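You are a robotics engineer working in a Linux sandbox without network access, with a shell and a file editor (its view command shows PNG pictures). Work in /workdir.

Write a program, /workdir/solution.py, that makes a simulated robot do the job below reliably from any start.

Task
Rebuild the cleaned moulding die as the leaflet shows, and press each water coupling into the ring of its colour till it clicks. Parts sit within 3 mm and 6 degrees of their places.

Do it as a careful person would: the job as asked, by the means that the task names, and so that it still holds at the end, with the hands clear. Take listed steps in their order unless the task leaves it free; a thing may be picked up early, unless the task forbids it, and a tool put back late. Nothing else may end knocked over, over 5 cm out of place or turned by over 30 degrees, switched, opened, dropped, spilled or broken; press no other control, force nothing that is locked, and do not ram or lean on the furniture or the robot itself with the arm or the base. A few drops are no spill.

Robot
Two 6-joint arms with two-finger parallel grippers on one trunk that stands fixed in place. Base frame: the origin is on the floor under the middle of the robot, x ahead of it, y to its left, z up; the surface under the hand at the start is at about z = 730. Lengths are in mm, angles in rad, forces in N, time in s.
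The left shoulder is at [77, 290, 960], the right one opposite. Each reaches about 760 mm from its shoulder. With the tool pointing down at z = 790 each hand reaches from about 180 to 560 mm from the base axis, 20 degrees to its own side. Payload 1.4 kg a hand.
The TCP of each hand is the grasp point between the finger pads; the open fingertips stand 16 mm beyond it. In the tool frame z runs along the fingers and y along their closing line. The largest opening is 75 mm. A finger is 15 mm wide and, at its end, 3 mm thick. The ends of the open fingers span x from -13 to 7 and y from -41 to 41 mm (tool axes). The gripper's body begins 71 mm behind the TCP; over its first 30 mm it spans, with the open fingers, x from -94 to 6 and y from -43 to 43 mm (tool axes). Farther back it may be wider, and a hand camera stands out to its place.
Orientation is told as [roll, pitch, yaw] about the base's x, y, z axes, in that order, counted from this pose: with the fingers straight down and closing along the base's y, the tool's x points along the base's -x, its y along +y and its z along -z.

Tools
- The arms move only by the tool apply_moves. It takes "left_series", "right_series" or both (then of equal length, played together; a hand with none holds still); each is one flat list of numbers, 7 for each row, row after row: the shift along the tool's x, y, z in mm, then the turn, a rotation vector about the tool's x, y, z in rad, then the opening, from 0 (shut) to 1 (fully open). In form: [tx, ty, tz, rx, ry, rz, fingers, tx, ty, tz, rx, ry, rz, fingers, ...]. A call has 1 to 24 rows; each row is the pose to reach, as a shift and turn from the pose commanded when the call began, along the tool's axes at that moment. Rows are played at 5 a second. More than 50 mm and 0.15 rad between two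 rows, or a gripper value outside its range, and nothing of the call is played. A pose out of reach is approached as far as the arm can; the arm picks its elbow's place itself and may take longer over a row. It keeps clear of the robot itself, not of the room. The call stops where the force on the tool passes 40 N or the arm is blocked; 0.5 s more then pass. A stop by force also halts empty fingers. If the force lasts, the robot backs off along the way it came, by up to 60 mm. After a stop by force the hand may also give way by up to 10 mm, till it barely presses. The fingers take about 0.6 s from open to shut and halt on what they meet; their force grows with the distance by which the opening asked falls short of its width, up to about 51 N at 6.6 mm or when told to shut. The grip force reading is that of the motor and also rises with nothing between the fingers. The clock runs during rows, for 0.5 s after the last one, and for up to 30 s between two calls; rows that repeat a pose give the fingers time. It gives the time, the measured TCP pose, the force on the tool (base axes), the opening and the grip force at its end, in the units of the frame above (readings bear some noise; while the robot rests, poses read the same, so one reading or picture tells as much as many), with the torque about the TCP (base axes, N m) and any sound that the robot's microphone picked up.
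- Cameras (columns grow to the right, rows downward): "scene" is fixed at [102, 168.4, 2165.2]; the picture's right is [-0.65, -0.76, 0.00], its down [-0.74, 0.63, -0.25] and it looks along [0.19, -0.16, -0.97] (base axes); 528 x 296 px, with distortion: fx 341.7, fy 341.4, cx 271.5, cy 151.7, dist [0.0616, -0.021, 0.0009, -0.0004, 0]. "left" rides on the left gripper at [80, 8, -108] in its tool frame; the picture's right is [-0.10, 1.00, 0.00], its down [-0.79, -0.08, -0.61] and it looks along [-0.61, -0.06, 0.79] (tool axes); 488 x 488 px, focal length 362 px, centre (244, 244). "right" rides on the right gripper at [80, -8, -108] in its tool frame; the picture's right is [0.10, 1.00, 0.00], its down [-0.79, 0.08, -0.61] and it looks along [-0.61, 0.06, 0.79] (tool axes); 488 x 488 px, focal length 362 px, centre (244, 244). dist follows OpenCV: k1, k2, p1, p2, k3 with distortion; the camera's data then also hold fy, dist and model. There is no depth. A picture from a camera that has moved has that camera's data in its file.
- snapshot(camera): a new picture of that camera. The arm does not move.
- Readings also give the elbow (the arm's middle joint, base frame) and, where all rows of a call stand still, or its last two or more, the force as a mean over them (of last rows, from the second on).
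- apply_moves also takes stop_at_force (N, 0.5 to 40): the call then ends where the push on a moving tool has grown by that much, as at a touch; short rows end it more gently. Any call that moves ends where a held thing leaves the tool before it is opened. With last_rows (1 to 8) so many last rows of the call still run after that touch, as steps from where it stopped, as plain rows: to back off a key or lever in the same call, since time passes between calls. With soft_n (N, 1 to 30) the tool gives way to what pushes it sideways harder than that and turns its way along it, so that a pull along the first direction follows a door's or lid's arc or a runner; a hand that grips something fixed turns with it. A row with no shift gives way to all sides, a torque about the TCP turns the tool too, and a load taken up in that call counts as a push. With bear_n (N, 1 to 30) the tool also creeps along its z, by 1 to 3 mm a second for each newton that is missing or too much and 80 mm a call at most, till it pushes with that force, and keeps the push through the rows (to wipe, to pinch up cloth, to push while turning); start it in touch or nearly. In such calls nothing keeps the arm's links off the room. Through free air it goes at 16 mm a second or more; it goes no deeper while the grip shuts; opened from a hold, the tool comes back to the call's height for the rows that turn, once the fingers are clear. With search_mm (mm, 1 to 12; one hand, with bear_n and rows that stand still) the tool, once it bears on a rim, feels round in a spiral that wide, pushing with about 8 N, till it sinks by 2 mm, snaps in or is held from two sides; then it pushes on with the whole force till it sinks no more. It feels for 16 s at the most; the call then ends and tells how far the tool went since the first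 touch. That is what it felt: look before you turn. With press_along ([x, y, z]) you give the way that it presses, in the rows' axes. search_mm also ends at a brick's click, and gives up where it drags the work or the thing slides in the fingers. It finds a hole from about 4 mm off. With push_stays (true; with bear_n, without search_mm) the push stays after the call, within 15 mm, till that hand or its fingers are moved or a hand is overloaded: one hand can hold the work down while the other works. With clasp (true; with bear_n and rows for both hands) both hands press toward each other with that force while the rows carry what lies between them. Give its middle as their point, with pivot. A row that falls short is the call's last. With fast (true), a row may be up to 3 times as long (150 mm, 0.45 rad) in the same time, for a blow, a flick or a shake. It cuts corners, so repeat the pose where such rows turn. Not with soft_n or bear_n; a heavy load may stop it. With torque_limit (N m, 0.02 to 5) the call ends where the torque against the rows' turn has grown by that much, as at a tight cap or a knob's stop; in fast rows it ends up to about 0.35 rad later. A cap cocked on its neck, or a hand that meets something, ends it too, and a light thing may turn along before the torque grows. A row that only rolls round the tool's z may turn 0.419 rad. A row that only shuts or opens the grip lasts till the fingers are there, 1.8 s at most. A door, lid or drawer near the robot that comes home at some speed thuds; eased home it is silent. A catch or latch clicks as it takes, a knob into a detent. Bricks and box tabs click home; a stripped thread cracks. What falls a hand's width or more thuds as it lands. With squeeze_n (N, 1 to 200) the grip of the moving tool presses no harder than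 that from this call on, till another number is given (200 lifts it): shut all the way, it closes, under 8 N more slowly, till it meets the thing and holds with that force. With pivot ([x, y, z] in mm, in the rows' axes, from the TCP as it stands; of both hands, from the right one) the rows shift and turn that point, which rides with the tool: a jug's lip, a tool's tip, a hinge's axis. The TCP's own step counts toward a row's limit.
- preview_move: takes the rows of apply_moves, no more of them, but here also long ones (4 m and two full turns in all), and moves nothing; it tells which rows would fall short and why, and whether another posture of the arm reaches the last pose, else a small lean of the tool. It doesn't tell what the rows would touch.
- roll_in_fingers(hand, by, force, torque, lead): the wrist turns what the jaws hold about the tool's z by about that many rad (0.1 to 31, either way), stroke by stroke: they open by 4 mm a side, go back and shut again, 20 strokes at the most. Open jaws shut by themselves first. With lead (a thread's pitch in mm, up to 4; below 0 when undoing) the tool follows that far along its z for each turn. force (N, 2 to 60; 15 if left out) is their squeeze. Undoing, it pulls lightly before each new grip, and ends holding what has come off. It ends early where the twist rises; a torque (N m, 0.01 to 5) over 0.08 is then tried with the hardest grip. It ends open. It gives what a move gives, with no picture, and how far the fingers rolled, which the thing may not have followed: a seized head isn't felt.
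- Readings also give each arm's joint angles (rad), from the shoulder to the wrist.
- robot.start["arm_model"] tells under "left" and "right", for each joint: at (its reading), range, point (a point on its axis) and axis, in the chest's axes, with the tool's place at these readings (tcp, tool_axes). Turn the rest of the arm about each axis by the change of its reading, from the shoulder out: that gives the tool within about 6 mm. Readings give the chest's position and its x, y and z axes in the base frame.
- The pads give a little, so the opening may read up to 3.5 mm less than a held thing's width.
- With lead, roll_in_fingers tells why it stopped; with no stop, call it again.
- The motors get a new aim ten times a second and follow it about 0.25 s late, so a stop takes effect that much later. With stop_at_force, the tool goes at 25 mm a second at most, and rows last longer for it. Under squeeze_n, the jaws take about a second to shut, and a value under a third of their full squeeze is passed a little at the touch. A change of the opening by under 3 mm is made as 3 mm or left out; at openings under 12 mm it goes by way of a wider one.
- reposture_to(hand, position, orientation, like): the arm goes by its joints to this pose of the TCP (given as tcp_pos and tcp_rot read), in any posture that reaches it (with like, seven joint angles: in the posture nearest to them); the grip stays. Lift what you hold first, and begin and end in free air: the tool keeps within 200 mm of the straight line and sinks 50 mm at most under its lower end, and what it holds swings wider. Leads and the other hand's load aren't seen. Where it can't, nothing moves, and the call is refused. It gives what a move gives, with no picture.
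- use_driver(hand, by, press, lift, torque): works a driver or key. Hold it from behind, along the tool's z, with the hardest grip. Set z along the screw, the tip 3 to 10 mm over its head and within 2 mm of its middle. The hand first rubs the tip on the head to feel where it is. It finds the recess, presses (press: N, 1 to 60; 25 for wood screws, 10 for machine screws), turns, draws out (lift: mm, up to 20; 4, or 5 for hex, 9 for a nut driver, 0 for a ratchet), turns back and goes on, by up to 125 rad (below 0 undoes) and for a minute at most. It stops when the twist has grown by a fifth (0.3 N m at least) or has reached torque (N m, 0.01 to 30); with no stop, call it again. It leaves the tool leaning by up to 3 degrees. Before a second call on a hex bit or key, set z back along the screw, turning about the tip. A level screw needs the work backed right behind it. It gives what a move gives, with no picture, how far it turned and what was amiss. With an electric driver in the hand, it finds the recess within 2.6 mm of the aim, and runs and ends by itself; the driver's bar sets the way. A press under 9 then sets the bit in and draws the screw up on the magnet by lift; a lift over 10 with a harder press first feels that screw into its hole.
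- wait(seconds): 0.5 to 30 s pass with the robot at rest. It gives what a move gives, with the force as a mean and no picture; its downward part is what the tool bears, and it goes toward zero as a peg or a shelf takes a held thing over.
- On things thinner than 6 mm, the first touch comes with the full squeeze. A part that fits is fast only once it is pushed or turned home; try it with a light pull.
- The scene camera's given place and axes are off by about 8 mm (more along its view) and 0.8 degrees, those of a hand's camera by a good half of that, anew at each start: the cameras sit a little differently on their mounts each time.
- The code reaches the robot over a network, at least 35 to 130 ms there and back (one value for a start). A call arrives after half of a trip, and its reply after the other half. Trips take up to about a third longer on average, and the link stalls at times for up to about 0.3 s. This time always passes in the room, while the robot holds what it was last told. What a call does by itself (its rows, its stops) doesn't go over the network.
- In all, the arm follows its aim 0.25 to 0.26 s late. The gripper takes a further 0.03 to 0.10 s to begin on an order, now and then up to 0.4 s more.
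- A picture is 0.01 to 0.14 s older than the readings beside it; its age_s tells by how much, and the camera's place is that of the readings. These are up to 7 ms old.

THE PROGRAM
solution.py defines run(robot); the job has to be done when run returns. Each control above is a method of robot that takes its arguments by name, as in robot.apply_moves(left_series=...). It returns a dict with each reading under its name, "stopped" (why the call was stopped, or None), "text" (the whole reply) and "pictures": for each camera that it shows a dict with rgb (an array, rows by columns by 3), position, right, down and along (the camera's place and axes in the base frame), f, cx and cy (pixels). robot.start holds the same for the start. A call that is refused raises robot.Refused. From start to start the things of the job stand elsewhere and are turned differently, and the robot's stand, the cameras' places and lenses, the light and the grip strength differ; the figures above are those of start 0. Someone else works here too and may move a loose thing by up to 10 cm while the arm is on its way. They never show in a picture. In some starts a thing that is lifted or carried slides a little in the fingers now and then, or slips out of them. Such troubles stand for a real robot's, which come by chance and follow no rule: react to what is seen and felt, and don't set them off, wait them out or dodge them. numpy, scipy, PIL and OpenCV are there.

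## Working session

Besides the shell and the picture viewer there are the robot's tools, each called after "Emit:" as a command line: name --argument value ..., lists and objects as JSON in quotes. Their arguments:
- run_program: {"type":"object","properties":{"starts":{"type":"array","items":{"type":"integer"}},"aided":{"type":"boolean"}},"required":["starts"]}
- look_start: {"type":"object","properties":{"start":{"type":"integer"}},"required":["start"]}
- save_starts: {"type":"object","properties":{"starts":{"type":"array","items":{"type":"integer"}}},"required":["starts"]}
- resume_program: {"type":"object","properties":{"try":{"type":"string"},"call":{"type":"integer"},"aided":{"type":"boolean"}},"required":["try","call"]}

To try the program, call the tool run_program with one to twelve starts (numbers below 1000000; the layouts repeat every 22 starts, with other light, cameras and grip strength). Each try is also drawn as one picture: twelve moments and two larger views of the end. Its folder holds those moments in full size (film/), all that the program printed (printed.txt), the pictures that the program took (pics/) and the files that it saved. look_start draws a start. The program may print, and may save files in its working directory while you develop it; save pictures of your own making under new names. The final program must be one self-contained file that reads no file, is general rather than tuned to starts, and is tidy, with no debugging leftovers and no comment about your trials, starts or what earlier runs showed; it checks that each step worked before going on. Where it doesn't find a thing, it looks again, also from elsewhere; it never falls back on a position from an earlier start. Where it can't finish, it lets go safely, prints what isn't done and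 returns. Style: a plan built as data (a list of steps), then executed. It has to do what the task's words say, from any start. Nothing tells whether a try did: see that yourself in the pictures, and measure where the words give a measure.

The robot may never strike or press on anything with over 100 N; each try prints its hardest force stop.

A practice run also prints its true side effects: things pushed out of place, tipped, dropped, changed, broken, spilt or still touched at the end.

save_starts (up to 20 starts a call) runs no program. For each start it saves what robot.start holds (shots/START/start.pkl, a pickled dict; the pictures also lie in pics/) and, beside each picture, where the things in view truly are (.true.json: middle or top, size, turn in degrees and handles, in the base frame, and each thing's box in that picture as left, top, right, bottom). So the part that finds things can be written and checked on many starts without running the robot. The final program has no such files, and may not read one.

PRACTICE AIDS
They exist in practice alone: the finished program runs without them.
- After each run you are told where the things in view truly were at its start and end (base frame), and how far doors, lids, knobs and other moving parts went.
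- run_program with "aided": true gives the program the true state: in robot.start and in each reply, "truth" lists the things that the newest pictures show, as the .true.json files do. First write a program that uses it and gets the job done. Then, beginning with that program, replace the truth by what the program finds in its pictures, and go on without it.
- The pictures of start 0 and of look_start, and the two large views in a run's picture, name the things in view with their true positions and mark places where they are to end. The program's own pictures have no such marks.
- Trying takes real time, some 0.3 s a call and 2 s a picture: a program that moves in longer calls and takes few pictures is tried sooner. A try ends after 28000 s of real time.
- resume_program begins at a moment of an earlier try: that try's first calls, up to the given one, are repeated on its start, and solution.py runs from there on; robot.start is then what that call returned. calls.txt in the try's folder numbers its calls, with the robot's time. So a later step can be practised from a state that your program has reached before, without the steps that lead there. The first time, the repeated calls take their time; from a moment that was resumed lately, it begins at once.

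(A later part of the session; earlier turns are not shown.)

```bash
cd /workdir; cat src/c_solids.py src/f_view.py src/g_fit.py
```

```text
# ------------------------------------------------------------------- shapes
# A shape's origin is its middle and its z points up when it is fitted.
# An outline is a pair of arrays: points on edges, and the edges' directions there.

def rectangle(x, y, z, length, width, pitch=5.0):
    points, tangents = [], []
    for along, across, a, b in ((EX, EY, length, width), (EY, EX, width, length)):
        n = max(3, int(a / pitch))
        t = ((np.arange(n) + 0.5) / n - 0.5) * (a - 2)
        for sign in (-1, 1):
            points.append([x, y, z] + t[:, None] * along + sign * b / 2 * across)
            tangents.append(np.tile(along, (n, 1)))
    return np.vstack(points), np.vstack(tangents)


def circle(x, y, z, r, n=16):
    a = np.arange(n) * 2 * np.pi / n
    return np.c_[x + r * np.cos(a), y + r * np.sin(a), z + 0 * a], np.c_[-np.sin(a), np.cos(a), 0 * a]


def line(a, b, pitch):
    a, b = np.asarray(a, float), np.asarray(b, float)
    n = max(1, round(norm(b - a) / pitch))
    return a + (np.arange(n)[:, None] + 0.5) / n * (b - a), np.tile(unit(b - a), (n, 1))


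def joined(outlines):
    return tuple(np.concatenate(column) for column in zip(*outlines))


def steps(low, high, pitch):
    return np.linspace(low, high, max(2, int(np.ceil(abs(high - low) / pitch)) + 1))


class Box:
    """A block; holes are (x, y, radius) in its top, and its lower edges may be chamfered."""

    def __init__(self, size, colour, holes=(), chamfer=0.0):
        self.half, self.holes = np.array(size) / 2, holes
        self.height, self.reach = size[2], norm(self.half)
        x, y, z = self.half
        levels = [(0, z), (0, chamfer - z)] + [(chamfer, -z)] * (chamfer > 0)
        rims = np.array([[[a * (x - inset), b * (y - inset), level] for a, b in ((1, 1), (1, -1), (-1, -1), (-1, 1))]
                         for inset, level in levels])
        pairs = [(rim[i - 1], rim[i]) for rim in rims for i in range(4)] + list(zip(rims[0], rims[1]))
        pitch = max(3.0, max(size) / 25)
        self.edges = joined([line(a, b, pitch) for a, b in pairs] + [circle(a, b, z, r, 12) for a, b, r in holes])
        self.corners = rims.reshape(-1, 3)
        sides = [EX, EY, -EX, -EY]
        self.normals = unit(sides + [EZ, -EZ] + [side - EZ for side in sides] * (chamfer > 0))
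        self.offsets = (self.corners @ self.normals.T).max(0)
        points = np.column_stack(combinations(*[np.linspace(2.5 - h, h - 2.5, n) for h, n in zip(self.half, (4, 4, 3))]))
        self.core = points, [colour] * len(points)
        points = np.column_stack(combinations(*[(-h - 4, -0.6 * h, 0.6 * h, h + 4) for h in self.half]))
        points = points[(np.abs(points) > self.half).sum(1) == 1]
        self.halo = points, [colour] * len(points)

    def distance(self, points):
        beyond = np.abs(points) - self.half
        return norm(np.maximum(beyond, 0)) + np.minimum(beyond.max(-1), 0)

    def span(self, origins, rays, shrink=0.0):
        """Where rays enter and leave the block, in multiples of their length."""
        closing = rays @ self.normals.T
        closing = np.where(np.abs(closing) < 1e-9, 1e-9, closing)
        meeting = (self.offsets - shrink - origins @ self.normals.T) / closing
        return np.where(closing < 0, meeting, -np.inf).max(-1), np.where(closing > 0, meeting, np.inf).min(-1)

    def hides(self, eye, points):
        enter, leave = self.span(points, eye - points, 0.1)
        return (enter < leave) & (leave > 0) & (enter < 1)

    def outline(self, eye):
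        points, tangents = self.edges
        seen = ~self.hides(eye, points)
        return points[seen], tangents[seen]

    def skin(self, pitch):
        faces = []
        for i in range(3):
            ranges = [(-h, h) if j == i else steps(-h, h, pitch) for j, h in enumerate(self.half)]
            faces.append(np.column_stack(combinations(*ranges)))
        return np.vstack(faces)


class Turned:
    """A round part; its profile lists (height, radius, colour from there on) from the bottom up."""

    def __init__(self, profile, bore=0.0):
        self.height = profile[-1][0]
        self.z = np.array([p[0] for p in profile]) - self.height / 2 + 1e-6 * np.arange(len(profile))
        self.r = np.array([p[1] for p in profile], float)
        self.colours = [p[2] for p in profile[:-1]]
        self.reach = np.hypot(self.z, self.r).max()
        self.half = np.array([self.r.max(), self.r.max(), self.height / 2])
        rims = [circle(0, 0, z, r, int(8 + 1.6 * r)) for z, r in zip(self.z, self.r)]
        self.edges = joined(rims + [circle(0, 0, z, bore, 10) for z in self.z[[0, -1]] if bore])
        flanks = [line([r0, 0, z0], [r1, 0, z1], 2.0)
                  for z0, z1, r0, r1 in zip(self.z, self.z[1:], self.r, self.r[1:]) if z1 - z0 > 1.5]
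        self.flanks = joined(flanks)
        self.corners = joined([circle(0, 0, z, r, 32) for z, r in zip(self.z, self.r)])[0]
        levels = np.linspace(2 - self.half[2], self.half[2] - 2, 12)
        points = joined([circle(0, 0, z, 0.8 * self.radius(z) - 1.8, 4) for z in levels])[0]
        self.core = self.painted(points)
        ends = [circle(0, 0, z + 5 * np.sign(z), 2, 3) for z in self.z[[0, -1]]]
        self.halo = self.painted(joined([circle(0, 0, z, self.radius(z) + 3.5, 5) for z in levels] + ends)[0])

    def painted(self, points):
        return points, [self.colours[i - 1] for i in np.searchsorted(self.z[:-1], points[:, 2]).clip(1)]

    def radius(self, z):
        return np.interp(z, self.z, self.r)

    def distance(self, points):
        ends = np.abs(points[..., 2]) - self.height / 2
        return np.maximum(norm(points[..., :2]) - self.radius(points[..., 2]), ends)

    def hides(self, eye, points):
        rays = unit(eye - points)
        middle = -(points * rays).sum(-1)
        room = self.reach ** 2 + middle ** 2 - (points ** 2).sum(-1)
        near = (room > 0) & (middle > -np.sqrt(np.abs(room)))
        root = np.sqrt(room[near])
        first, last = np.maximum(middle[near] - root, 0), middle[near] + root
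        along = first[:, None] + (last - first)[:, None] * np.linspace(0.1, 1, 20) ** 1.5
        hidden = np.zeros(len(points), bool)
        hidden[near] = (self.distance(points[near, None] + along[..., None] * rays[near, None]) < -0.15).any(1)
        return hidden

    def outline(self, eye):
        (r, _, z), (dr, _, dz) = self.flanks[0].T, self.flanks[1].T
        cosine = (r + dr / dz * (eye[2] - z)) / max(norm(eye[:2]), 1e-6)
        pieces, grazed = [self.edges], np.abs(cosine) < 0.98
        for sign in (-1, 1):
            angle = np.arctan2(eye[1], eye[0]) + sign * np.arccos(np.clip(cosine, -1, 1))
            c, s = np.cos(angle), np.sin(angle)
            pieces.append((np.c_[r * c, r * s, z][grazed], np.c_[dr * c, dr * s, dz][grazed]))
        points, tangents = joined(pieces)
        seen = ~self.hides(eye, points)
        return points[seen], tangents[seen]

    def skin(self, pitch):
        path = np.c_[np.r_[0, self.r, 0], self.z[[0, *range(len(self.z)), -1]]]
        rings = np.vstack([a + steps(0, 1, pitch / norm(b - a))[:, None] * (b - a) for a, b in zip(path, path[1:])])
        return np.vstack([circle(0, 0, z, r, int(2 * np.pi * r / pitch) + 3)[0] for r, z in rings])


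class Thing:
    """A shape at a place in the world."""

    def __init__(self, shape, pose, name=""):
        self.shape, self.pose, self.name = shape, pose, name

    @property
    def middle(self):
        return self.pose[:3, 3]

    def distance(self, points):
        return self.shape.distance(apply(inv(self.pose), points))

    def hides(self, eye, points):
        back = inv(self.pose)
        return self.shape.hides(apply(back, eye), apply(back, points))

    def outline(self, eye):
        points, tangents = self.shape.outline(apply(inv(self.pose), eye))
        return apply(self.pose, points), tangents @ self.pose[:3, :3].T


class Heights:
    """How high things stand, seen from above in cells of a millimetre."""

    CORNER, SIZE = np.array([-340, -720]), np.array([780, 1440])

    def __init__(self, cells):
        self.cells = cells

    @classmethod
    def table(cls):
        return cls(np.full(cls.SIZE, TABLE, np.float32))

    @classmethod
    def index(cls, points):
        cell = np.clip(np.rint(points[..., :2] - cls.CORNER).astype(int), 0, cls.SIZE - 1)
        return cell[..., 0], cell[..., 1]

    def at(self, points):
        return self.cells[self.index(points)]

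    def plus(self, things):
        cells = self.cells.copy()
        for thing in things:
            if isinstance(thing.shape, Turned):
                points = apply(thing.pose, thing.shape.skin(0.7))
                np.maximum.at(cells, self.index(points), points[:, 2])
                continue
            corners = np.rint(apply(thing.pose, thing.shape.corners))
            x, y = combinations(*[np.arange(c.min(), c.max() + 1) for c in corners.T[:2]])
            points = np.c_[x, y, 0 * x]
            enter, leave = thing.shape.span(apply(inv(thing.pose), points), thing.pose[2, :3], -0.01)
            np.maximum.at(cells, self.index(points[enter < leave]), leave[enter < leave])
        return Heights(cells)

    def grown(self, radius):
        size = 2 * radius + 1
        kernel = cv2.getStructuringElement(cv2.MORPH_ELLIPSE if radius < 8 else cv2.MORPH_RECT, (size, size))
        return Heights(cv2.dilate(self.cells, kernel))

    def headroom(self, points):
        """How far the lowest of each set of points is above what stands under it."""
        return (points[..., 2] - self.at(points)).min(-1)


# ----------------------------------------------------------------- pictures

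def picture_frame(picture):
    axes = np.c_[picture["right"], picture["down"], picture["along"]]
    return frame(nearest_rotation(axes), picture["position"])


def sample(image, pixels):
    pixels = np.asarray(pixels, np.float32)
    flat = pixels.reshape(-1, 2)
    count = len(flat)
    grid = np.concatenate([flat, np.zeros((-count % 512 or 512, 2), np.float32)]).reshape(-1, 512, 2)
    values = cv2.remap(image, grid, None, cv2.INTER_LINEAR)
    return values.reshape((-1,) + image.shape[2:])[:count].reshape(pixels.shape[:-1] + image.shape[2:])


class Lens:
    """A hand camera's optics, and which of its pixels the hand leaves free."""

    def __init__(self, picture):
        self.f, self.centre = picture["f"], np.array([picture["cx"], picture["cy"]], float)
        self.size, self.gain = np.shape(picture["rgb"])[:2], np.ones(3)

    def project(self, local):
        return self.centre + self.f * local[..., :2] / np.maximum(local[..., 2:], 1.0)

    def free(self, mount, gap, front_only=False):
        mask = np.zeros(self.size, np.uint8)
        mask[3:-3, 3:-3] = 1
        for patch in hand_cover(gap, front_only):
            pixels = np.clip(self.project(apply(inv(mount), patch)), -3000, 3000)
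            cv2.fillConvexPoly(mask, cv2.convexHull(np.rint(pixels).astype(np.int32)), 0)
        return 255 * cv2.erode(mask, np.ones((3, 3) if front_only else (7, 7), np.uint8))


class View:
    """A hand camera's picture with the camera's frame in the world."""

    def __init__(self, rgb, lens, camera, free):
        self.rgb, self.lens, self.camera, self.free = rgb, lens, camera, free
        self.logarithm = (4000 * np.log(self.smooth() + 25)).astype(np.uint16)

    def smooth(self):
        return cv2.GaussianBlur(np.asarray(self.rgb, np.float32), (0, 0), 0.8)

    def tones(self, pixels):
        return sample(self.logarithm, pixels) * np.float32(0.01)

    @property
    def eye(self):
        return self.camera[:3, 3]

    def project(self, points, camera=None):
        camera = self.camera if camera is None else camera
        return self.lens.project((points - camera[:3, 3]) @ camera[:3, :3])

    def rays(self, pixels):
        flat = (np.asarray(pixels, float) - self.lens.centre) / self.lens.f
        return unit(np.concatenate([flat, np.ones_like(flat[..., :1])], -1)) @ self.camera[:3, :3].T

    def ground(self, pixels, z):
        rays = self.rays(pixels)
        return self.eye + rays * ((z - self.eye[2]) / np.minimum(rays[..., 2], -1e-3))[..., None]

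    def sees(self, points, blockers=()):
        seen = sample(self.free, self.project(points)) == 255
        for thing in blockers:
            seen[seen] = ~thing.hides(self.eye, points[seen])
        return seen

    def normals(self, points, tangents):
        pixels = self.project(points)
        along = unit(self.project(points + 0.1 * tangents) - pixels)
        return pixels, np.c_[along[:, 1], -along[:, 0]]

    def edges(self, pixels, normals, reach, least=1.0):
        """For each pixel, the offset along its normal to the likeliest edge, and its strength."""
        offsets = np.arange(-reach - 1, reach + 1.01, 0.5)
        across = pixels[:, None] + normals[:, None] * offsets[:, None]
        side = (normals[:, ::-1] * [-1, 1])[:, None]
        profile = self.tones([across + k * side for k in (-1.2, 0, 1.2)]).mean(0)
        slope = norm(profile[:, 2:] - profile[:, :-2])
        before, here, after = slope[:, :-2], slope[:, 1:-1], slope[:, 2:]
        peaks = (here >= before) & (here > after) & (here > least)
        merit = peaks * np.sqrt(np.minimum(here, 12)) * np.exp(-0.5 * (offsets[2:-2] / (0.8 * reach)) ** 2)
        pick = np.arange(len(pixels)), merit.argmax(1)
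        a, b, c = before[pick], here[pick], after[pick]
        found = offsets[2:-2][pick[1]] + 0.25 * (a - c) / np.minimum(a - 2 * b + c, -1e-6)
        return np.where(peaks[pick], found, 0.0), b * peaks[pick]

    def slopes(self, points, normals, pivot):
        """How far pixels move along their normals when the points are nudged about a pivot."""
        R = self.camera[:3, :3]
        local = (points - self.eye) @ R
        depth = local[:, 2:]
        pull = np.c_[normals, -(normals * local[:, :2]).sum(1, keepdims=True) / depth] * self.lens.f / depth
        pull = pull @ R.T
        return np.c_[pull, cross(points - pivot, pull)]


def robust_step(J, offsets, scale, stiffness, drift, noise=0.5):
    """The nudge that explains the offsets, outliers aside, against a prior; and its information."""
    x = np.zeros(J.shape[1])
    for _ in range(6):
        weights = 1 / (1 + ((offsets - J @ x) / scale) ** 2) ** 2 / noise ** 2
        information = (J.T * weights) @ J + stiffness
        x = np.linalg.solve(information, (J.T * weights) @ offsets - stiffness @ drift)
    return x, information


def align_camera(view, outline, reaches, spread=(15.0, 0.08), blockers=()):
    """Moves the view's camera till the outline lies on edges: (points matched, share, covariance)."""
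    points, tangents = outline
    first = view.camera
    stiffness = np.diag(np.repeat(spread, 3) ** -2.0)
    for reach in reaches:
        seen = view.sees(points, blockers)
        if seen.sum() < 20:
            return 0, 0.0, None
        pixels, normals = view.normals(points[seen], tangents[seen])
        offsets, strength = view.edges(pixels, normals, reach, 1.5)
        J = -view.slopes(points[seen], normals, view.eye)
        found = strength > 0
        x, information = robust_step(J[found], offsets[found], reach / 2.5, stiffness, difference(view.camera, first))
        view.camera = nudged(view.camera, x)
    matched = found & (np.abs(offsets - J @ x) < 0.6)
    return int(matched.sum()), float(matched.mean()), np.linalg.inv(information)


def colour_spots(view):
    hue, saturation, value = np.moveaxis(cv2.cvtColor(view.smooth() / 255, cv2.COLOR_RGB2HSV), -1, 0)
    masks = {"blue": (hue > 205) & (hue < 255) & (saturation > 0.3),
             "red": ((hue < 16) | (hue > 340)) & (saturation > 0.42),
             "yellow": (hue > 44) & (hue < 80) & (saturation > 0.38)}
    spots = []
    for colour, mask in masks.items():
        count, _, stats, middles = cv2.connectedComponentsWithStats((mask & (value > 0.22)).astype(np.uint8))
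        spots += [(colour, middles[i]) for i in range(1, count) if 30 < stats[i, 4] < 9000]
    return spots


def find_die(view):
    """Corrects a camera frame whose height and tilt are roughly right; gives the covariance, or None."""
    marks = RINGS + [("yellow", *LABEL)]
    wanted = np.array([complex(x, y) for _, x, y in marks])
    spots = colour_spots(view)
    places = np.array([complex(*view.ground(pixel, 0.0)[:2]) for _, pixel in spots])
    alike = [[i for i, spot in enumerate(spots) if spot[0] == mark[0]] for mark in marks]
    guesses = {}
    for a, b in ((0, 1), (1, 2), (2, 3), (0, 2), (1, 3)):
        for i, j in ((i, j) for i in alike[a] for j in alike[b] if i != j):
            ratio = (places[j] - places[i]) / (wanted[b] - wanted[a])
            if not 0.6 < abs(ratio) < 1.6:
                continue
            pairs = []
            for k, options in enumerate(alike):
                misses = np.abs(places[options] - places[i] - ratio * (wanted[k] - wanted[a]))
                if options and misses.min() < (45 if k == 4 else 11):
                    pairs.append((k, options[misses.argmin()]))
            if len(pairs) >= 3:
                guesses[tuple(pairs)] = np.angle(ratio), places[i] - ratio * wanted[a]
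    first, best = view.camera, (0, None, view.camera)
    for pairs, (angle, origin) in sorted(guesses.items(), key=lambda g: -len(g[0]))[:6]:
        rough = inv(frame(turn(EZ * angle), [origin.real, origin.imag, 0])) @ first
        points = np.array([[*marks[k][1:], 0.0] for k, _ in pairs])
        pixels = np.array([spots[i][1] for _, i in pairs])
        x = least_squares(lambda x: np.r_[(view.project(points, nudged(rough, x)) - pixels).ravel() / 2,
                                          x / [80, 80, 15, 0.1, 0.1, 0.3]],
                          np.zeros(6), loss="soft_l1", x_scale=[1, 1, 1, 0.004, 0.004, 0.004]).x
        view.camera = nudged(rough, x)
        count, share, covariance = align_camera(view, die_outline(), (14, 10, 7, 5, 3, 2, 2))
        if share > 0.5 and count > max(best[0], 150):
            best = count, covariance, view.camera
    view.camera = best[2]
    return best[1]



# ------------------------------------------------------------- finding parts

def best_views(views, thing, blockers, count):
    """The views that show most of a thing, and most sharply."""
    points = apply(thing.pose, thing.shape.core[0][::5])
    worth = np.array([view.sees(points).mean() / norm(view.eye - thing.middle) for view in views])
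    order = [i for i in np.argsort(-worth)[:2 * count] if worth[i] > 0]
    for i in order:
        worth[i] = views[i].sees(points, in_the_way(views[i], thing, blockers)).mean() / norm(views[i].eye - thing.middle)
    return [views[i] for i in sorted(order, key=lambda i: -worth[i])[:count] if worth[i] > 0]


def in_the_way(view, thing, blockers):
    """The blockers that come near the line of sight to a thing."""
    line_of_sight = thing.middle + steps(0, 1, 0.03)[:, None] ** 2 * (view.eye - thing.middle)
    return [b for b in blockers if b is not thing and b.distance(line_of_sight).min() < thing.shape.reach + 8]


def fit_thing(thing, views, blockers, reaches, spread):
    """Moves a thing till its outline lies on edges in the views: (points matched, share, covariance)."""
    first, stiffness = thing.pose, np.diag(np.asarray(spread, float) ** -2)
    hiding = [in_the_way(view, thing, blockers) for view in views]
    for reach in reaches:
        rows = []
        for view, others in zip(views, hiding):
            points, tangents = thing.outline(view.eye)
            seen = view.sees(points, others)
            if seen.sum() > 5:
                pixels, normals = view.normals(points[seen], tangents[seen])
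                tolerance = np.full(len(pixels), max(0.7, 0.45 * view.lens.f / norm(view.eye - thing.middle)))
                rows.append((view.slopes(points[seen], normals, thing.middle), *view.edges(pixels, normals, reach, 1.5), tolerance))
        if not rows:
            return 0, 0.0, None
        J, offsets, strength, tolerance = joined(rows)
        found = strength > 0
        x, information = robust_step(J[found], offsets[found], reach / 2.5, stiffness, difference(thing.pose, first), 1.0)
        thing.pose = nudged(thing.pose, x)
    matched = found & (np.abs(offsets - J @ x) < tolerance)
    return int(matched.sum()), float(matched.mean()), np.linalg.inv(information)


def scan(thing, views, blockers, turns, shifts):
    """Of a thing's pose turned and shifted in these ways, the one whose outline lies best on edges."""
    scores = np.zeros((len(turns), len(shifts)))
    poses = frame(turns @ thing.pose[:3, :3], thing.middle)
    for view in views:
        others, weight = in_the_way(view, thing, blockers), 200 / norm(view.eye - thing.middle)
        moves = view.project(thing.middle + shifts) - view.project(thing.middle)
        for pose, score in zip(poses, scores):
            points, tangents = (column[::2] for column in Thing(thing.shape, pose).outline(view.eye))
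            seen = view.sees(points, others)
            if seen.sum() > 5:
                pixels, normals = view.normals(points[seen], tangents[seen])
                sides = [view.tones(moves[:, None] + pixels + k * normals) for k in (-1.7, 1.7)]
                score += weight * (np.sqrt(np.minimum(norm(sides[0] - sides[1]), 20)) - 1.5).sum(1)
    i, j = np.unravel_index(scores.argmax(), scores.shape)
    return shifted(poses[i], shifts[j])
```

```bash
cd /workdir; cat src/g_votes.py src/g_wsearch.py; cat dv.py; cat lg.py; cat ed.py
```

```text
# ------------------------------------------------------- colours seen in space

UNSEEN, FLOOR, OTHER = 0, 1, 2
COLOURS = {"grey": 3, "black": 4, "brass": 5, "copper": 6, "red": 7, "blue": 8}
MAT_COLOUR = np.array([68, 90, 95.5])
TINTS = [(FLOOR, -0.25, 0.06), (FLOOR, 0.15, -0.27), (FLOOR, 0.19, -0.36), (FLOOR, -0.34, -0.2), (3, -0.04, -0.02),
         (5, 0.17, -0.7), (5, -0.05, -0.65), (6, 0.45, -0.42), (7, 0.9, -0.15), (8, -0.35, 0.45)]


def balance(views):
    """Sets the colour gain of the views' camera from the mat."""
    x, y = combinations(steps(-180, 120, 10), steps(-410, 410, 10))
    points = np.c_[x, y, 0 * x + MAT]
    seen = [sample(view.smooth(), view.project(points[view.sees(points, [DIE] + RACKS)])) for view in views]
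    views[0].lens.gain = MAT_COLOUR / np.median(np.vstack(seen), 0)


def silhouette(view, things):
    mask = np.zeros(view.lens.size, np.uint8)
    for thing in things:
        local = apply(inv(view.camera) @ thing.pose, thing.shape.edges[0])
        local = local[local[:, 2] > 20]
        if len(local) > 2:
            cv2.fillConvexPoly(mask, cv2.convexHull(np.rint(view.lens.project(local)).astype(np.int32)), 1)
    return cv2.dilate(mask, np.ones((5, 5), np.uint8)) > 0


def labels(view, plain=(), printed=()):
    """Each pixel's colour; grey counts for nothing on the plain things, nor any colour on the printed ones."""
    rgb = view.smooth() * view.lens.gain.astype(np.float32)
    tone = np.log(rgb + 8)
    red, blue = tone[..., 0] - tone[..., 1], tone[..., 2] - tone[..., 1]
    nearest = np.argmin([(red - a) ** 2 + (blue - b) ** 2 for _, a, b in TINTS], 0)
    label = np.array([tint[0] for tint in TINTS], np.uint8)[nearest]
    label[(rgb.max(-1) < 46) & (label <= COLOURS["grey"])] = COLOURS["black"]
    label[silhouette(view, plain) & (label == COLOURS["grey"]) | silhouette(view, printed) & (label != FLOOR)] = OTHER
    return label * (view.free > 0)


class Votes:
    """For each cell of space and each colour: how well the views agree that the colour is there."""

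    def __init__(self, views, low, high, pitch, plain=(), printed=()):
        self.low, self.pitch = np.array(low, float), pitch
        self.size = np.ceil((np.array(high) - low) / pitch).astype(int) + 1
        self.share = {name: np.zeros(self.size[[2, 0, 1]], np.float16) for name in [*COLOURS, "floor"]}
        bits = np.uint64(1) << np.arange(9, dtype=np.uint64) * np.uint64(7)
        bits[UNSEEN] = 0
        labelled = [labels(view, plain, printed) for view in views]
        x, y = np.ogrid[:self.size[0], :self.size[1]]
        for k in range(self.size[2]):
            packed = np.zeros(self.size[:2], np.uint64)
            for view, label in zip(views, labelled):
                f, (cx, cy) = view.lens.f, view.lens.centre
                P = np.array([[f, 0, cx], [0, f, cy], [0, 0, 1]]) @ inv(view.camera)[:3]
                H = np.c_[P[:, 1] * pitch, P[:, 0] * pitch, P @ [*self.low[:2], self.low[2] + k * pitch, 1]]
                seen = cv2.warpPerspective(label, H, packed.shape[::-1], flags=cv2.WARP_INVERSE_MAP | cv2.INTER_NEAREST)
                depth = H[2, 0] * y + (H[2, 1] * x + H[2, 2])
                packed += bits[seen * ((depth > 40) & (depth < 520))]
            counts = [(packed >> np.uint64(7 * i)).astype(np.uint8) & 127 for i in range(9)]
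            rest = 0.3 * sum(counts) + 1.2 * counts[FLOOR] + 1
            for name, i in COLOURS.items():
                self.share[name][k] = counts[i] / (0.7 * counts[i] + rest)
            self.share["floor"][k] = counts[FLOOR] / (sum(counts) + 0.5)

    def cells(self, points):
        index = np.clip(np.rint((points - self.low) / self.pitch).astype(int), 0, self.size - 1)
        return index[..., 2], index[..., 0], index[..., 1]

    def agreement(self, shape, poses):
        """How well a shape at each pose is filled with its colours and has none of them round it."""
        scores = []
        for colour in set(shape.core[1]):
            inner, outer = (self.share[colour][self.cells(apply(poses, points[np.array(names) == colour]))]
                            for points, names in (shape.core, shape.halo))
            scores.append(inner.mean(-1, dtype=np.float32) - outer.mean(-1, dtype=np.float32))
        return (np.min(scores, 0) + np.mean(scores, 0)) / 2


def find_face(votes, width, height, xs, ys, headings):
    """The frame at the foot of a wide thing's near face, x pointing into it, and how clearly it stands out."""
    inner = [[5, y, 0] for y in steps(8 - width / 2, width / 2 - 8, 30)]
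    outer = [[-5, y, 0] for _, y, _ in inner]
    for x, side in zip(*combinations(steps(5, 45, 4), [-1, 1])):
        inner.append([x, side * (width / 2 - 5), height])
        outer.append([x, side * (width / 2 + 5), height])
    x, y, heading = combinations(xs, ys, headings)
    faces = frame(about(EZ, heading), np.c_[x, y, 0 * x + TABLE])

    def floor(points):
        return np.concatenate([votes.share["floor"][votes.cells(apply(some, points))].mean(1)
                               for some in np.array_split(faces, len(faces) // 2000 + 1)])

    contrast = floor(outer) - floor(inner)
    return faces[contrast.argmax()], contrast.max()


def find_furniture(views):
    """The leaflet on its stand behind the mat and the case beside it, as far as they are there."""
    votes = Votes(views, [-300, -720, TABLE + 1], [420, 720, TABLE + 31], 3.0)
    wanted = [("leaflet", Box((297, 420, 4), "grey"), frame(turn(-LEAFLET_TILT * EY), [3, 0, 5]) @ frame(p=[148.5, 0, -2]),
               0, steps(120, 340, 4), steps(-400, 400, 5), steps(-0.4, 0.4, 0.025)),
              ("case", Box((226, 306, 30), "grey"), frame(p=[113, 0, 15]),
               30, steps(-140, 70, 5), steps(-560, -425, 4), steps(-0.3, 0.3, 0.025) - np.pi / 2)]
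    found = []
    for name, shape, offset, *ranges in wanted:
        face, contrast = find_face(votes, 2 * shape.half[1], *ranges)
        if contrast > 0.15:
            found.append(Thing(shape, face @ offset, name))
            fit_thing(found[-1], views, [DIE], (12, 9, 7, 5, 3, 2), [8, 8, 0.3, 0.001, 0.001, 0.02])
    return found


SURE = 0.66


def attitudes(shape):
    """Groups of ways in which a shape may rest on the bench, the likeliest first."""
    if isinstance(shape, Turned):
        headings = about(EZ, np.arange(20) * np.pi / 10)
        tilted = [np.concatenate([headings @ about(EY, tilt) for tilt in tilts])
                  for tilts in ([np.pi / 2], [0.3], [1.3, 1.9], [0.7, 1.0])]
        return [np.eye(3)[None], *tilted, DOWN[None]]
    headings = about(EZ, np.arange(16) * np.pi / 16)
    tilted = [R @ headings for R in turn(np.array([EX, EY, -EX, -EY]) * 0.33)]
    return [headings, *tilted, headings @ turn(EX * np.pi / 2), headings @ turn(EY * np.pi / 2)]


def twins(part):
    """Other names and poses that fill much the same space, so that only edges tell them from this one."""
    if isinstance(part.shape, Turned):
        turns = [DOWN]
    elif part.shape.holes:
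        turns = [turn(EZ * np.pi / 2)]
    else:
        turns = [*about(EY, np.arange(1, 4) * np.pi / 2)]
    kin = [name for name in SHAPES if name != part.name and "pillar" in name and "pillar" in part.name]
    return [(part.name, part.pose @ frame(R)) for R in turns] + [(name, part.pose) for name in kin]


def racked(shape):
    """Poses in those holes of the racks that take this shape."""
    if isinstance(shape, Box):
        return []
    stem = shape.z[shape.r.argmax()]
    return [frame(p=[*(rack.middle[:2] + (x, y)), max(MAT + rack.shape.height - stem, MAT + shape.height / 2)])
            for rack in RACKS for x, y, r in rack.shape.holes if r >= shape.r[1]]


def guesses(votes, shape, rotations, ground, count):
    """Resting poses, well apart, at which a shape agrees best with the colours seen."""
    colour = max(set(shape.core[1]) - {"brass"} or {"brass"})
    thick = cv2.blur(votes.share[colour].max(0).astype(np.float32), (2 * int(shape.half.min() / 4) + 1,) * 2)
    spots = np.argwhere(thick > 0.25)
    spots = spots[np.argsort(-thick[tuple(spots.T)])[:5000]] * votes.pitch + votes.low[:2]
    spots = np.c_[spots, np.zeros(len(spots))]
    skin = shape.skin(max(4.0, shape.reach / 3))
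    batches = []
    for R in rotations:
        points = skin @ R.T
        under = points[points[:, 2] < points[:, 2].min() + 25]
        resting = frame(R, spots - ground.headroom(spots[:, None] + under)[:, None] * EZ)
        scores = votes.agreement(shape, resting)
        best = np.argsort(-scores)[:300]
        batches.append((resting[best], scores[best]))
    poses, scores = joined(batches)
    chosen = []
    while len(chosen) < count and len(scores) and scores.max() > 0.06:
        chosen.append(poses[scores.argmax()])
        apart = norm(poses[:, :2, 3] - chosen[-1][:2, 3]) > 0.6 * shape.reach
        poses, scores = poses[apart], scores[apart]
    return chosen


def knob_evidence(part, views, others):
    """From -1 to 1: how much more grooved a coupling looks at its upper end than at its lower one."""
    grooves = [[1.5], [1.5]]
    for view in views:
        eye, hiding = apply(inv(part.pose), view.eye), in_the_way(view, part, others)
        for end, found in zip((1, -1), grooves):
            z, angle = np.meshgrid(1 + end * steps(11.5, 16.5, 0.5), np.arctan2(eye[1], eye[0]) + steps(-0.9, 0.9, 0.2))
            points = apply(part.pose, np.stack([4.4 * np.cos(angle), 4.4 * np.sin(angle), z], -1).reshape(-1, 3))
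            if -0.75 < end * unit(eye)[2] < 0.87 and view.sees(points, hiding).mean() > 0.9:
                tone = view.tones(view.project(points)).reshape(z.shape + (3,)).mean((0, 2))
                found.append(np.abs(tone[:-4] - 2 * tone[2:-2] + tone[4:]).max())
    return float(np.clip(np.log(np.mean(grooves[0]) / np.mean(grooves[1])), -1, 1))


def overlaps(thing, others):
    def inside(a, b):
        return (b.distance(apply(a.pose, a.shape.core[0])) < -0.5).mean() > 0.1

    return any(inside(thing, other) or inside(other, thing) for other in others
               if norm(other.middle - thing.middle) < other.shape.reach + thing.shape.reach)


class Search:
    """A search for parts in a region: colours suggest where they are, and edges decide."""

    def __init__(self, views, known, low, high):
        plain = RACKS + [STICKER]
        self.views, self.known, self.solid = views, known, [thing for thing in known if thing not in plain]
        self.votes = Votes(views, [*low, TABLE + 1], [*high, 42], 2.0, plain, self.solid)
        self.ground = Heights.table().plus([BOARD] + known)
        self.narrowed = Heights(cv2.erode(self.ground.cells, np.ones((5, 5), np.uint8)))
        self.rivals, self.sure, self.hinted = [], [], []

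    def judge(self, name, pose):
        """The part fitted from this pose, with its merit."""
        part, others = Thing(SHAPES[name], pose, name), self.known + self.sure
        tilt = 0.003 if abs(pose[2, 2]) > 0.9999 else 0.1
        views = best_views(self.views, part, others, 7)
        count, share, _ = fit_thing(part, views, others, (6, 4, 3, 2), [4, 4, 3, tilt, tilt, 0.2])
        skin = apply(part.pose, part.shape.skin(3.0))
        afloat = max(self.ground.headroom(skin), -self.narrowed.headroom(skin))
        afloat = min([afloat] + [norm(seat[:3, 3] - part.middle) for seat in racked(part.shape) + self.hinted])
        part.merit = (share * count / (count + 25) + 0.5 * min(self.votes.agreement(part.shape, part.pose), 0.45)
                      + 0.03 * (part.pose[2, 2] - np.clip(afloat - 1.5, 0, 5)) - 0.02)
        if "coupling" in name:
            part.merit += 0.06 * (knob_evidence(part, views, others) - 0.6) - 0.1 * (part.pose[2, 2] < -0.8)
        return part

    def weigh(self, name, pose):
        """The likeliest readings of what lies near this pose."""
        best, others = self.judge(name, pose), self.known + self.sure
        if best.merit < SURE:
            part, boxy = Thing(best.shape, pose), isinstance(best.shape, Box)
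            axis = pose[:3, np.abs(pose[2, :3]).argmax()] if boxy else EZ
            angles = steps(-1.5, 1.5, 0.14) if boxy else np.unique(steps(-0.3, 0.3, 0.15) * (abs(pose[2, 2]) < 1))
            span = steps(-0.42 * part.shape.reach, 0.42 * part.shape.reach, 2.1)
            pose = scan(part, best_views(self.views, part, others, 5), others, about(axis, angles),
                        np.column_stack(combinations(span, span, [0])))
            best = max(best, self.judge(name, pose), key=lambda part: part.merit)
        return [best] + [self.judge(*twin) for twin in twins(best) if best.merit > 0.4]

    def choose(self, wanted):
        chosen = []
        for part in sorted(self.rivals, key=lambda part: -part.merit):
            expected = part.merit > 0.5 and any(norm(pose[:3, 3] - part.middle) < 8 for pose in self.hinted)
            if (sum(c.name == part.name for c in chosen) < wanted.count(part.name)
                    and not overlaps(part, chosen if expected else chosen + self.solid)):
                chosen.append(part)
        return chosen

    def find(self, wanted, hint=None):
        """The best reading for each name in a list, the surest first; hint is a part as it was last known."""
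        def complete(name):
            return sum(part.name == name for part in self.sure) == wanted.count(name)

        if hint:
            self.hinted = [hint.pose]
            self.rivals += self.weigh(hint.name, hint.pose)
        for rank in range(7):
            for name, shape in SHAPES.items():
                if complete(name) or rank >= len(attitudes(shape)):
                    continue
                poses = [pose for pose in racked(shape) if rank == 0 and self.votes.agreement(shape, pose) > 0.1]
                patience = len(poses) + (8 if rank == 0 else 3)
                for pose in poses + guesses(self.votes, shape, attitudes(shape)[rank], self.narrowed, 16):
                    if patience > 0 and not complete(name) and not overlaps(Thing(shape, pose), self.sure):
                        tried = self.weigh(name, pose)
                        self.rivals += tried
                        patience -= max(part.merit for part in tried) < SURE
                        self.sure = [part for part in self.choose(wanted) if part.merit > SURE]
        return self.choose(wanted)
import glob as _g
for _f in sorted(_g.glob('/workdir/src/[a-w]_*.py')): exec(compile(open(_f).read(),_f,'exec'))
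import pickle,tl,time,sys
from tl import save
np.set_printoptions(precision=3,suppress=True,linewidth=170)
def proj(T,P,f=361.6): d=apply(inv(T),P);return 244+f*d[...,:2]/d[...,2:]
def tile(ims,n):
    ims=list(ims);ims+=[ims[0]*0]*(-len(ims)%n);return np.vstack([np.hstack(ims[i:i+n]) for i in range(0,len(ims),n)])
def survey_of(s):
    S=pickle.load(open(sorted(_g.glob(f'/workdir/runs/*_start{s}/survey.pkl'))[-1],'rb'));V=[];LL={k:Lens(S['start']['pictures'][k]) for k in ('left','right')}
    for v in S['views']:
        lens=LL[v['side']];w=View(v['rgb'],lens,v['camera'],lens.free(v['mount'],v['gap']));w.side=v['side'];w.tag=v['tag'];V.append(w)
    S['cals']={}
    for side,(b,x,n) in S['cal'].items():
        c=Calibration(Chain(S['start'],side),n,b);c.x=x;S['cals'][side]=c
    d=np.mean([inv(c.foot(c.x))[:2,3] for c in S['cals'].values()],0);die=np.round((d-[28,20])/50)*50+[28,20];S['die']=die;S['d']=d
    for t in S['truth']: t['p']=np.array(t['centre'],float)-[die[0],die[1],773]
    return S,V
def mosaic(V,z,x0,x1,y0,y1,k):
    xs=np.arange(x1,x0,-1/k);O=[];N=[]
    for i in range(0,len(xs),60):
        X,Y=np.meshgrid(xs[i:i+60],np.arange(y1,y0,-1/k),indexing='ij');P=np.stack([X,Y,0*X+z],-1).astype(np.float32);A=[];n=0
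        for v in V:
            px=v.project(P).astype(np.float32);im=cv2.remap(v.rgb,px,None,cv2.INTER_LINEAR);ok=(cv2.remap(v.free,px,None,cv2.INTER_LINEAR)>254)&(unit(v.eye-P)[...,2]>.55);im[~ok]=255;A.append(im);n=n+ok
        A=np.sort(np.array(A),0);O.append(np.take_along_axis(A,(np.maximum(n-1,0)//2)[None,...,None],0)[0]*(n>0)[...,None].astype(np.uint8));N.append(n)
    return np.vstack(O),np.vstack(N)
def crop(v,c,size=50,k=5,up=None):
    "view re-aimed at c; size mm across"
    z=unit(c-v.eye);u=EZ if up is None else up;x=unit(cross(z,u));y=cross(z,x);t=(np.arange(size*k)-size*k/2)/k
    P=c+t[None,:,None]*x+t[:,None,None]*y
    im=cv2.remap(v.rgb,v.project(P).astype(np.float32),None,cv2.INTER_CUBIC)
    def to(Q):
        d=Q-v.eye;d=d*(norm(c-v.eye)/(d@z))[:,None];return np.c_[d@x,d@y]*k+size*k/2
    return im,to
def dots(im,px,col=(0,255,0)):
    for p in np.rint(px).astype(int):
        if 0<=p[0]<im.shape[1]-1 and 0<=p[1]<im.shape[0]-1: im[p[1]:p[1]+2,p[0]:p[0]+2]=col
    return im
def bright(im,g=.7): return (255*(im/255.)**g).astype(np.uint8)
def survey(s):
    S,V=survey_of(s);C,X=pickle.load(open(f'/workdir/cache/cam{s}.pkl','rb'))
    for v,c in zip(V,C): v.camera=c
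    for k in X: balance([v for v in V if v.side==k])
    for k in X: S['cals'][k].x=X[k]
    S['truth']=[t for t in S['truth'] if any(k in t['name'] for k in ('insert','pin','pillar','lock b','sprue','coupling'))]
    return S,V
def true_pose(t,flip=0):
    return t['p']
def truth(s): return [Thing(SHAPES[n],p,n) for n,p in pickle.load(open(f'/workdir/cache/true{s}.pkl','rb'))]
def furniture(s): return [Thing(Box(z,'grey'),p,n) for n,z,p in pickle.load(open('/workdir/cache/furn.pkl','rb'))[s]]

def found(s): return [Thing(SHAPES[n],p,n) for n,p in pickle.load(open(f'/workdir/cache/found{s}.pkl','rb'))]
COL={"copper insert":(230,120,60),"brass insert":(220,200,60),"steel insert":(190,190,200),"lock block":(90,60,90),"sprue bush":(255,230,120),"blue water coupling":(60,110,255),"red water coupling":(255,50,50),"guide pillar":(160,255,160),"thick guide pillar":(40,200,40),"tall core pin":(255,0,255),"short core pin":(255,255,255)}
def plan_view(things,furn,k=.7):
    H=Heights.table().plus([BOARD,DIE]+RACKS+furn);im=np.repeat(np.clip((H.cells-TABLE)*2+30,0,130)[...,None],3,2).astype(np.uint8)
    for t in things:
        m=Heights.table().plus([t]).cells>TABLE+.5;im[m]=COL[t.name]
    im=im[90:620,170:1260][::-1,::-1];return cv2.resize(im,None,fx=k,fy=k,interpolation=cv2.INTER_AREA)
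def mkarms(s):
    S,V=survey(s);R=type('R',(),{'start':S['start']})();arms=[]
    for side in ('left','right'):
        a=Arm(R,side,S['cals'][side].base);a.cal=S['cals'][side];arms.append(a)
    return arms
SEATS=[("copper insert",0,60,0,15),("steel insert",0,0,0,15),("brass insert",0,-60,0,15)]+[("short core pin",-12,y,16.5,15) for y in (60,0,-60)]+[("tall core pin",12,y,23.5,15) for y in (60,0,-60)]+[("lock block",0,y,0,15) for y in (108,-108)]+[("sprue bush",-54,0,-2.5,18)]+[(c+" water coupling",x,y,7,12) for c,x,y in RINGS]+[(("thick " if r>8 else "")+"guide pillar",x,y,16,20) for x,y,r in PILLAR_HOLES]
def desc(m):
    z=m.tool[:3,2];return f"{m.arm.side[0]} r{m.risk:.2f} lean{np.arcsin(-m.tool[2,0]):+.2f} roll{m.tool[2,1]:+.2f} w{m.width:.0f}+{m.play:.0f} ->{m.place.pose[:3,3].round(0).astype(int).tolist()}{'^' if m.place.pose[2,2]>.9 else '_'}"

def restore(path):
    c=pickle.load(open(path,'rb'));robot=type('R',(),{'start':c['start']})();job=Job(robot);b=job.bench
    b.furniture=[Thing(Box(z,'grey'),p,n) for n,p,z in c['furn']];b.ground=b.ground.plus(b.furniture)
    b.loose,b.fitted=([Thing(SHAPES[n],p,n) for n,p,z in c[k]] for k in('loose','fitted'));job.explored=True;job.active=None
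    for a,d in zip(job.arms,c['arms']):
        d=dict(d);vars(a.cal).update(d.pop('cal'));a.lens.gain=d.pop('gain');vars(a).update(d)
    return job
import sys,re
# lg.py run fromcall tocall [extra-exclude-regex] [maxlines]
f=sys.argv[1];a,b=int(sys.argv[2]),int(sys.argv[3]);ex=sys.argv[4] if len(sys.argv)>4 else 'align|settled|took True|crept|grip ';n=0
for l in open(f'runs/{f}/log.txt'):
    m=re.match(r'\[(\d+) \d+s\] *(.*)',l)
    if not m or not a<=int(m[1])<=b or re.search(ex,l) or 'TEXT' in l and ('sank' in l or 'stopped in row' in l): continue
    t=m[2]
    for x,y in ((r'left joints allow.*?\] |right joints allow.*?\] ',''),(r'the (left|right) tool went since the first touch:','since'),(r'stopped in row \d+ \(\w+ hand\): ',''),(r'; the commanded pose is now the measured one',''),(' water coupling','C'),(' core pin','P'),('guide pillar','pillar'),(r'pic \d+ ',''),('share ',''),(r'\.0\b',''),(r'-0\b(?!\.)','0'),('tip xy off ',''),(' False$',''),(r'(fit \w+ \S+ d \[.*?\]) \[.*?\]',r'\1')): t=re.sub(x,y,t)
    print(m[1],t[:170]);n+=1
    if n>=int(sys.argv[5] if len(sys.argv)>5 else 90): break
def sub(f,a,b,n=1):
    f=f if '.' in f else __import__('glob').glob(f'/workdir/src/{f}*.py')[0]
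    s=open(f).read();assert s.count(a)>=1,(f,a);open(f,'w').write(s.replace(a,b) if n==0 else s.replace(a,b,n))
def cut(f,a,b,new):
    "replace from the start of a up to (not including) b"
    f=f if '.' in f else __import__('glob').glob(f'/workdir/src/{f}*.py')[0]
    s=open(f).read();i=s.index(a);j=s.index(b,i+1) if b else len(s);open(f,'w').write(s[:i]+new+s[j:])
```

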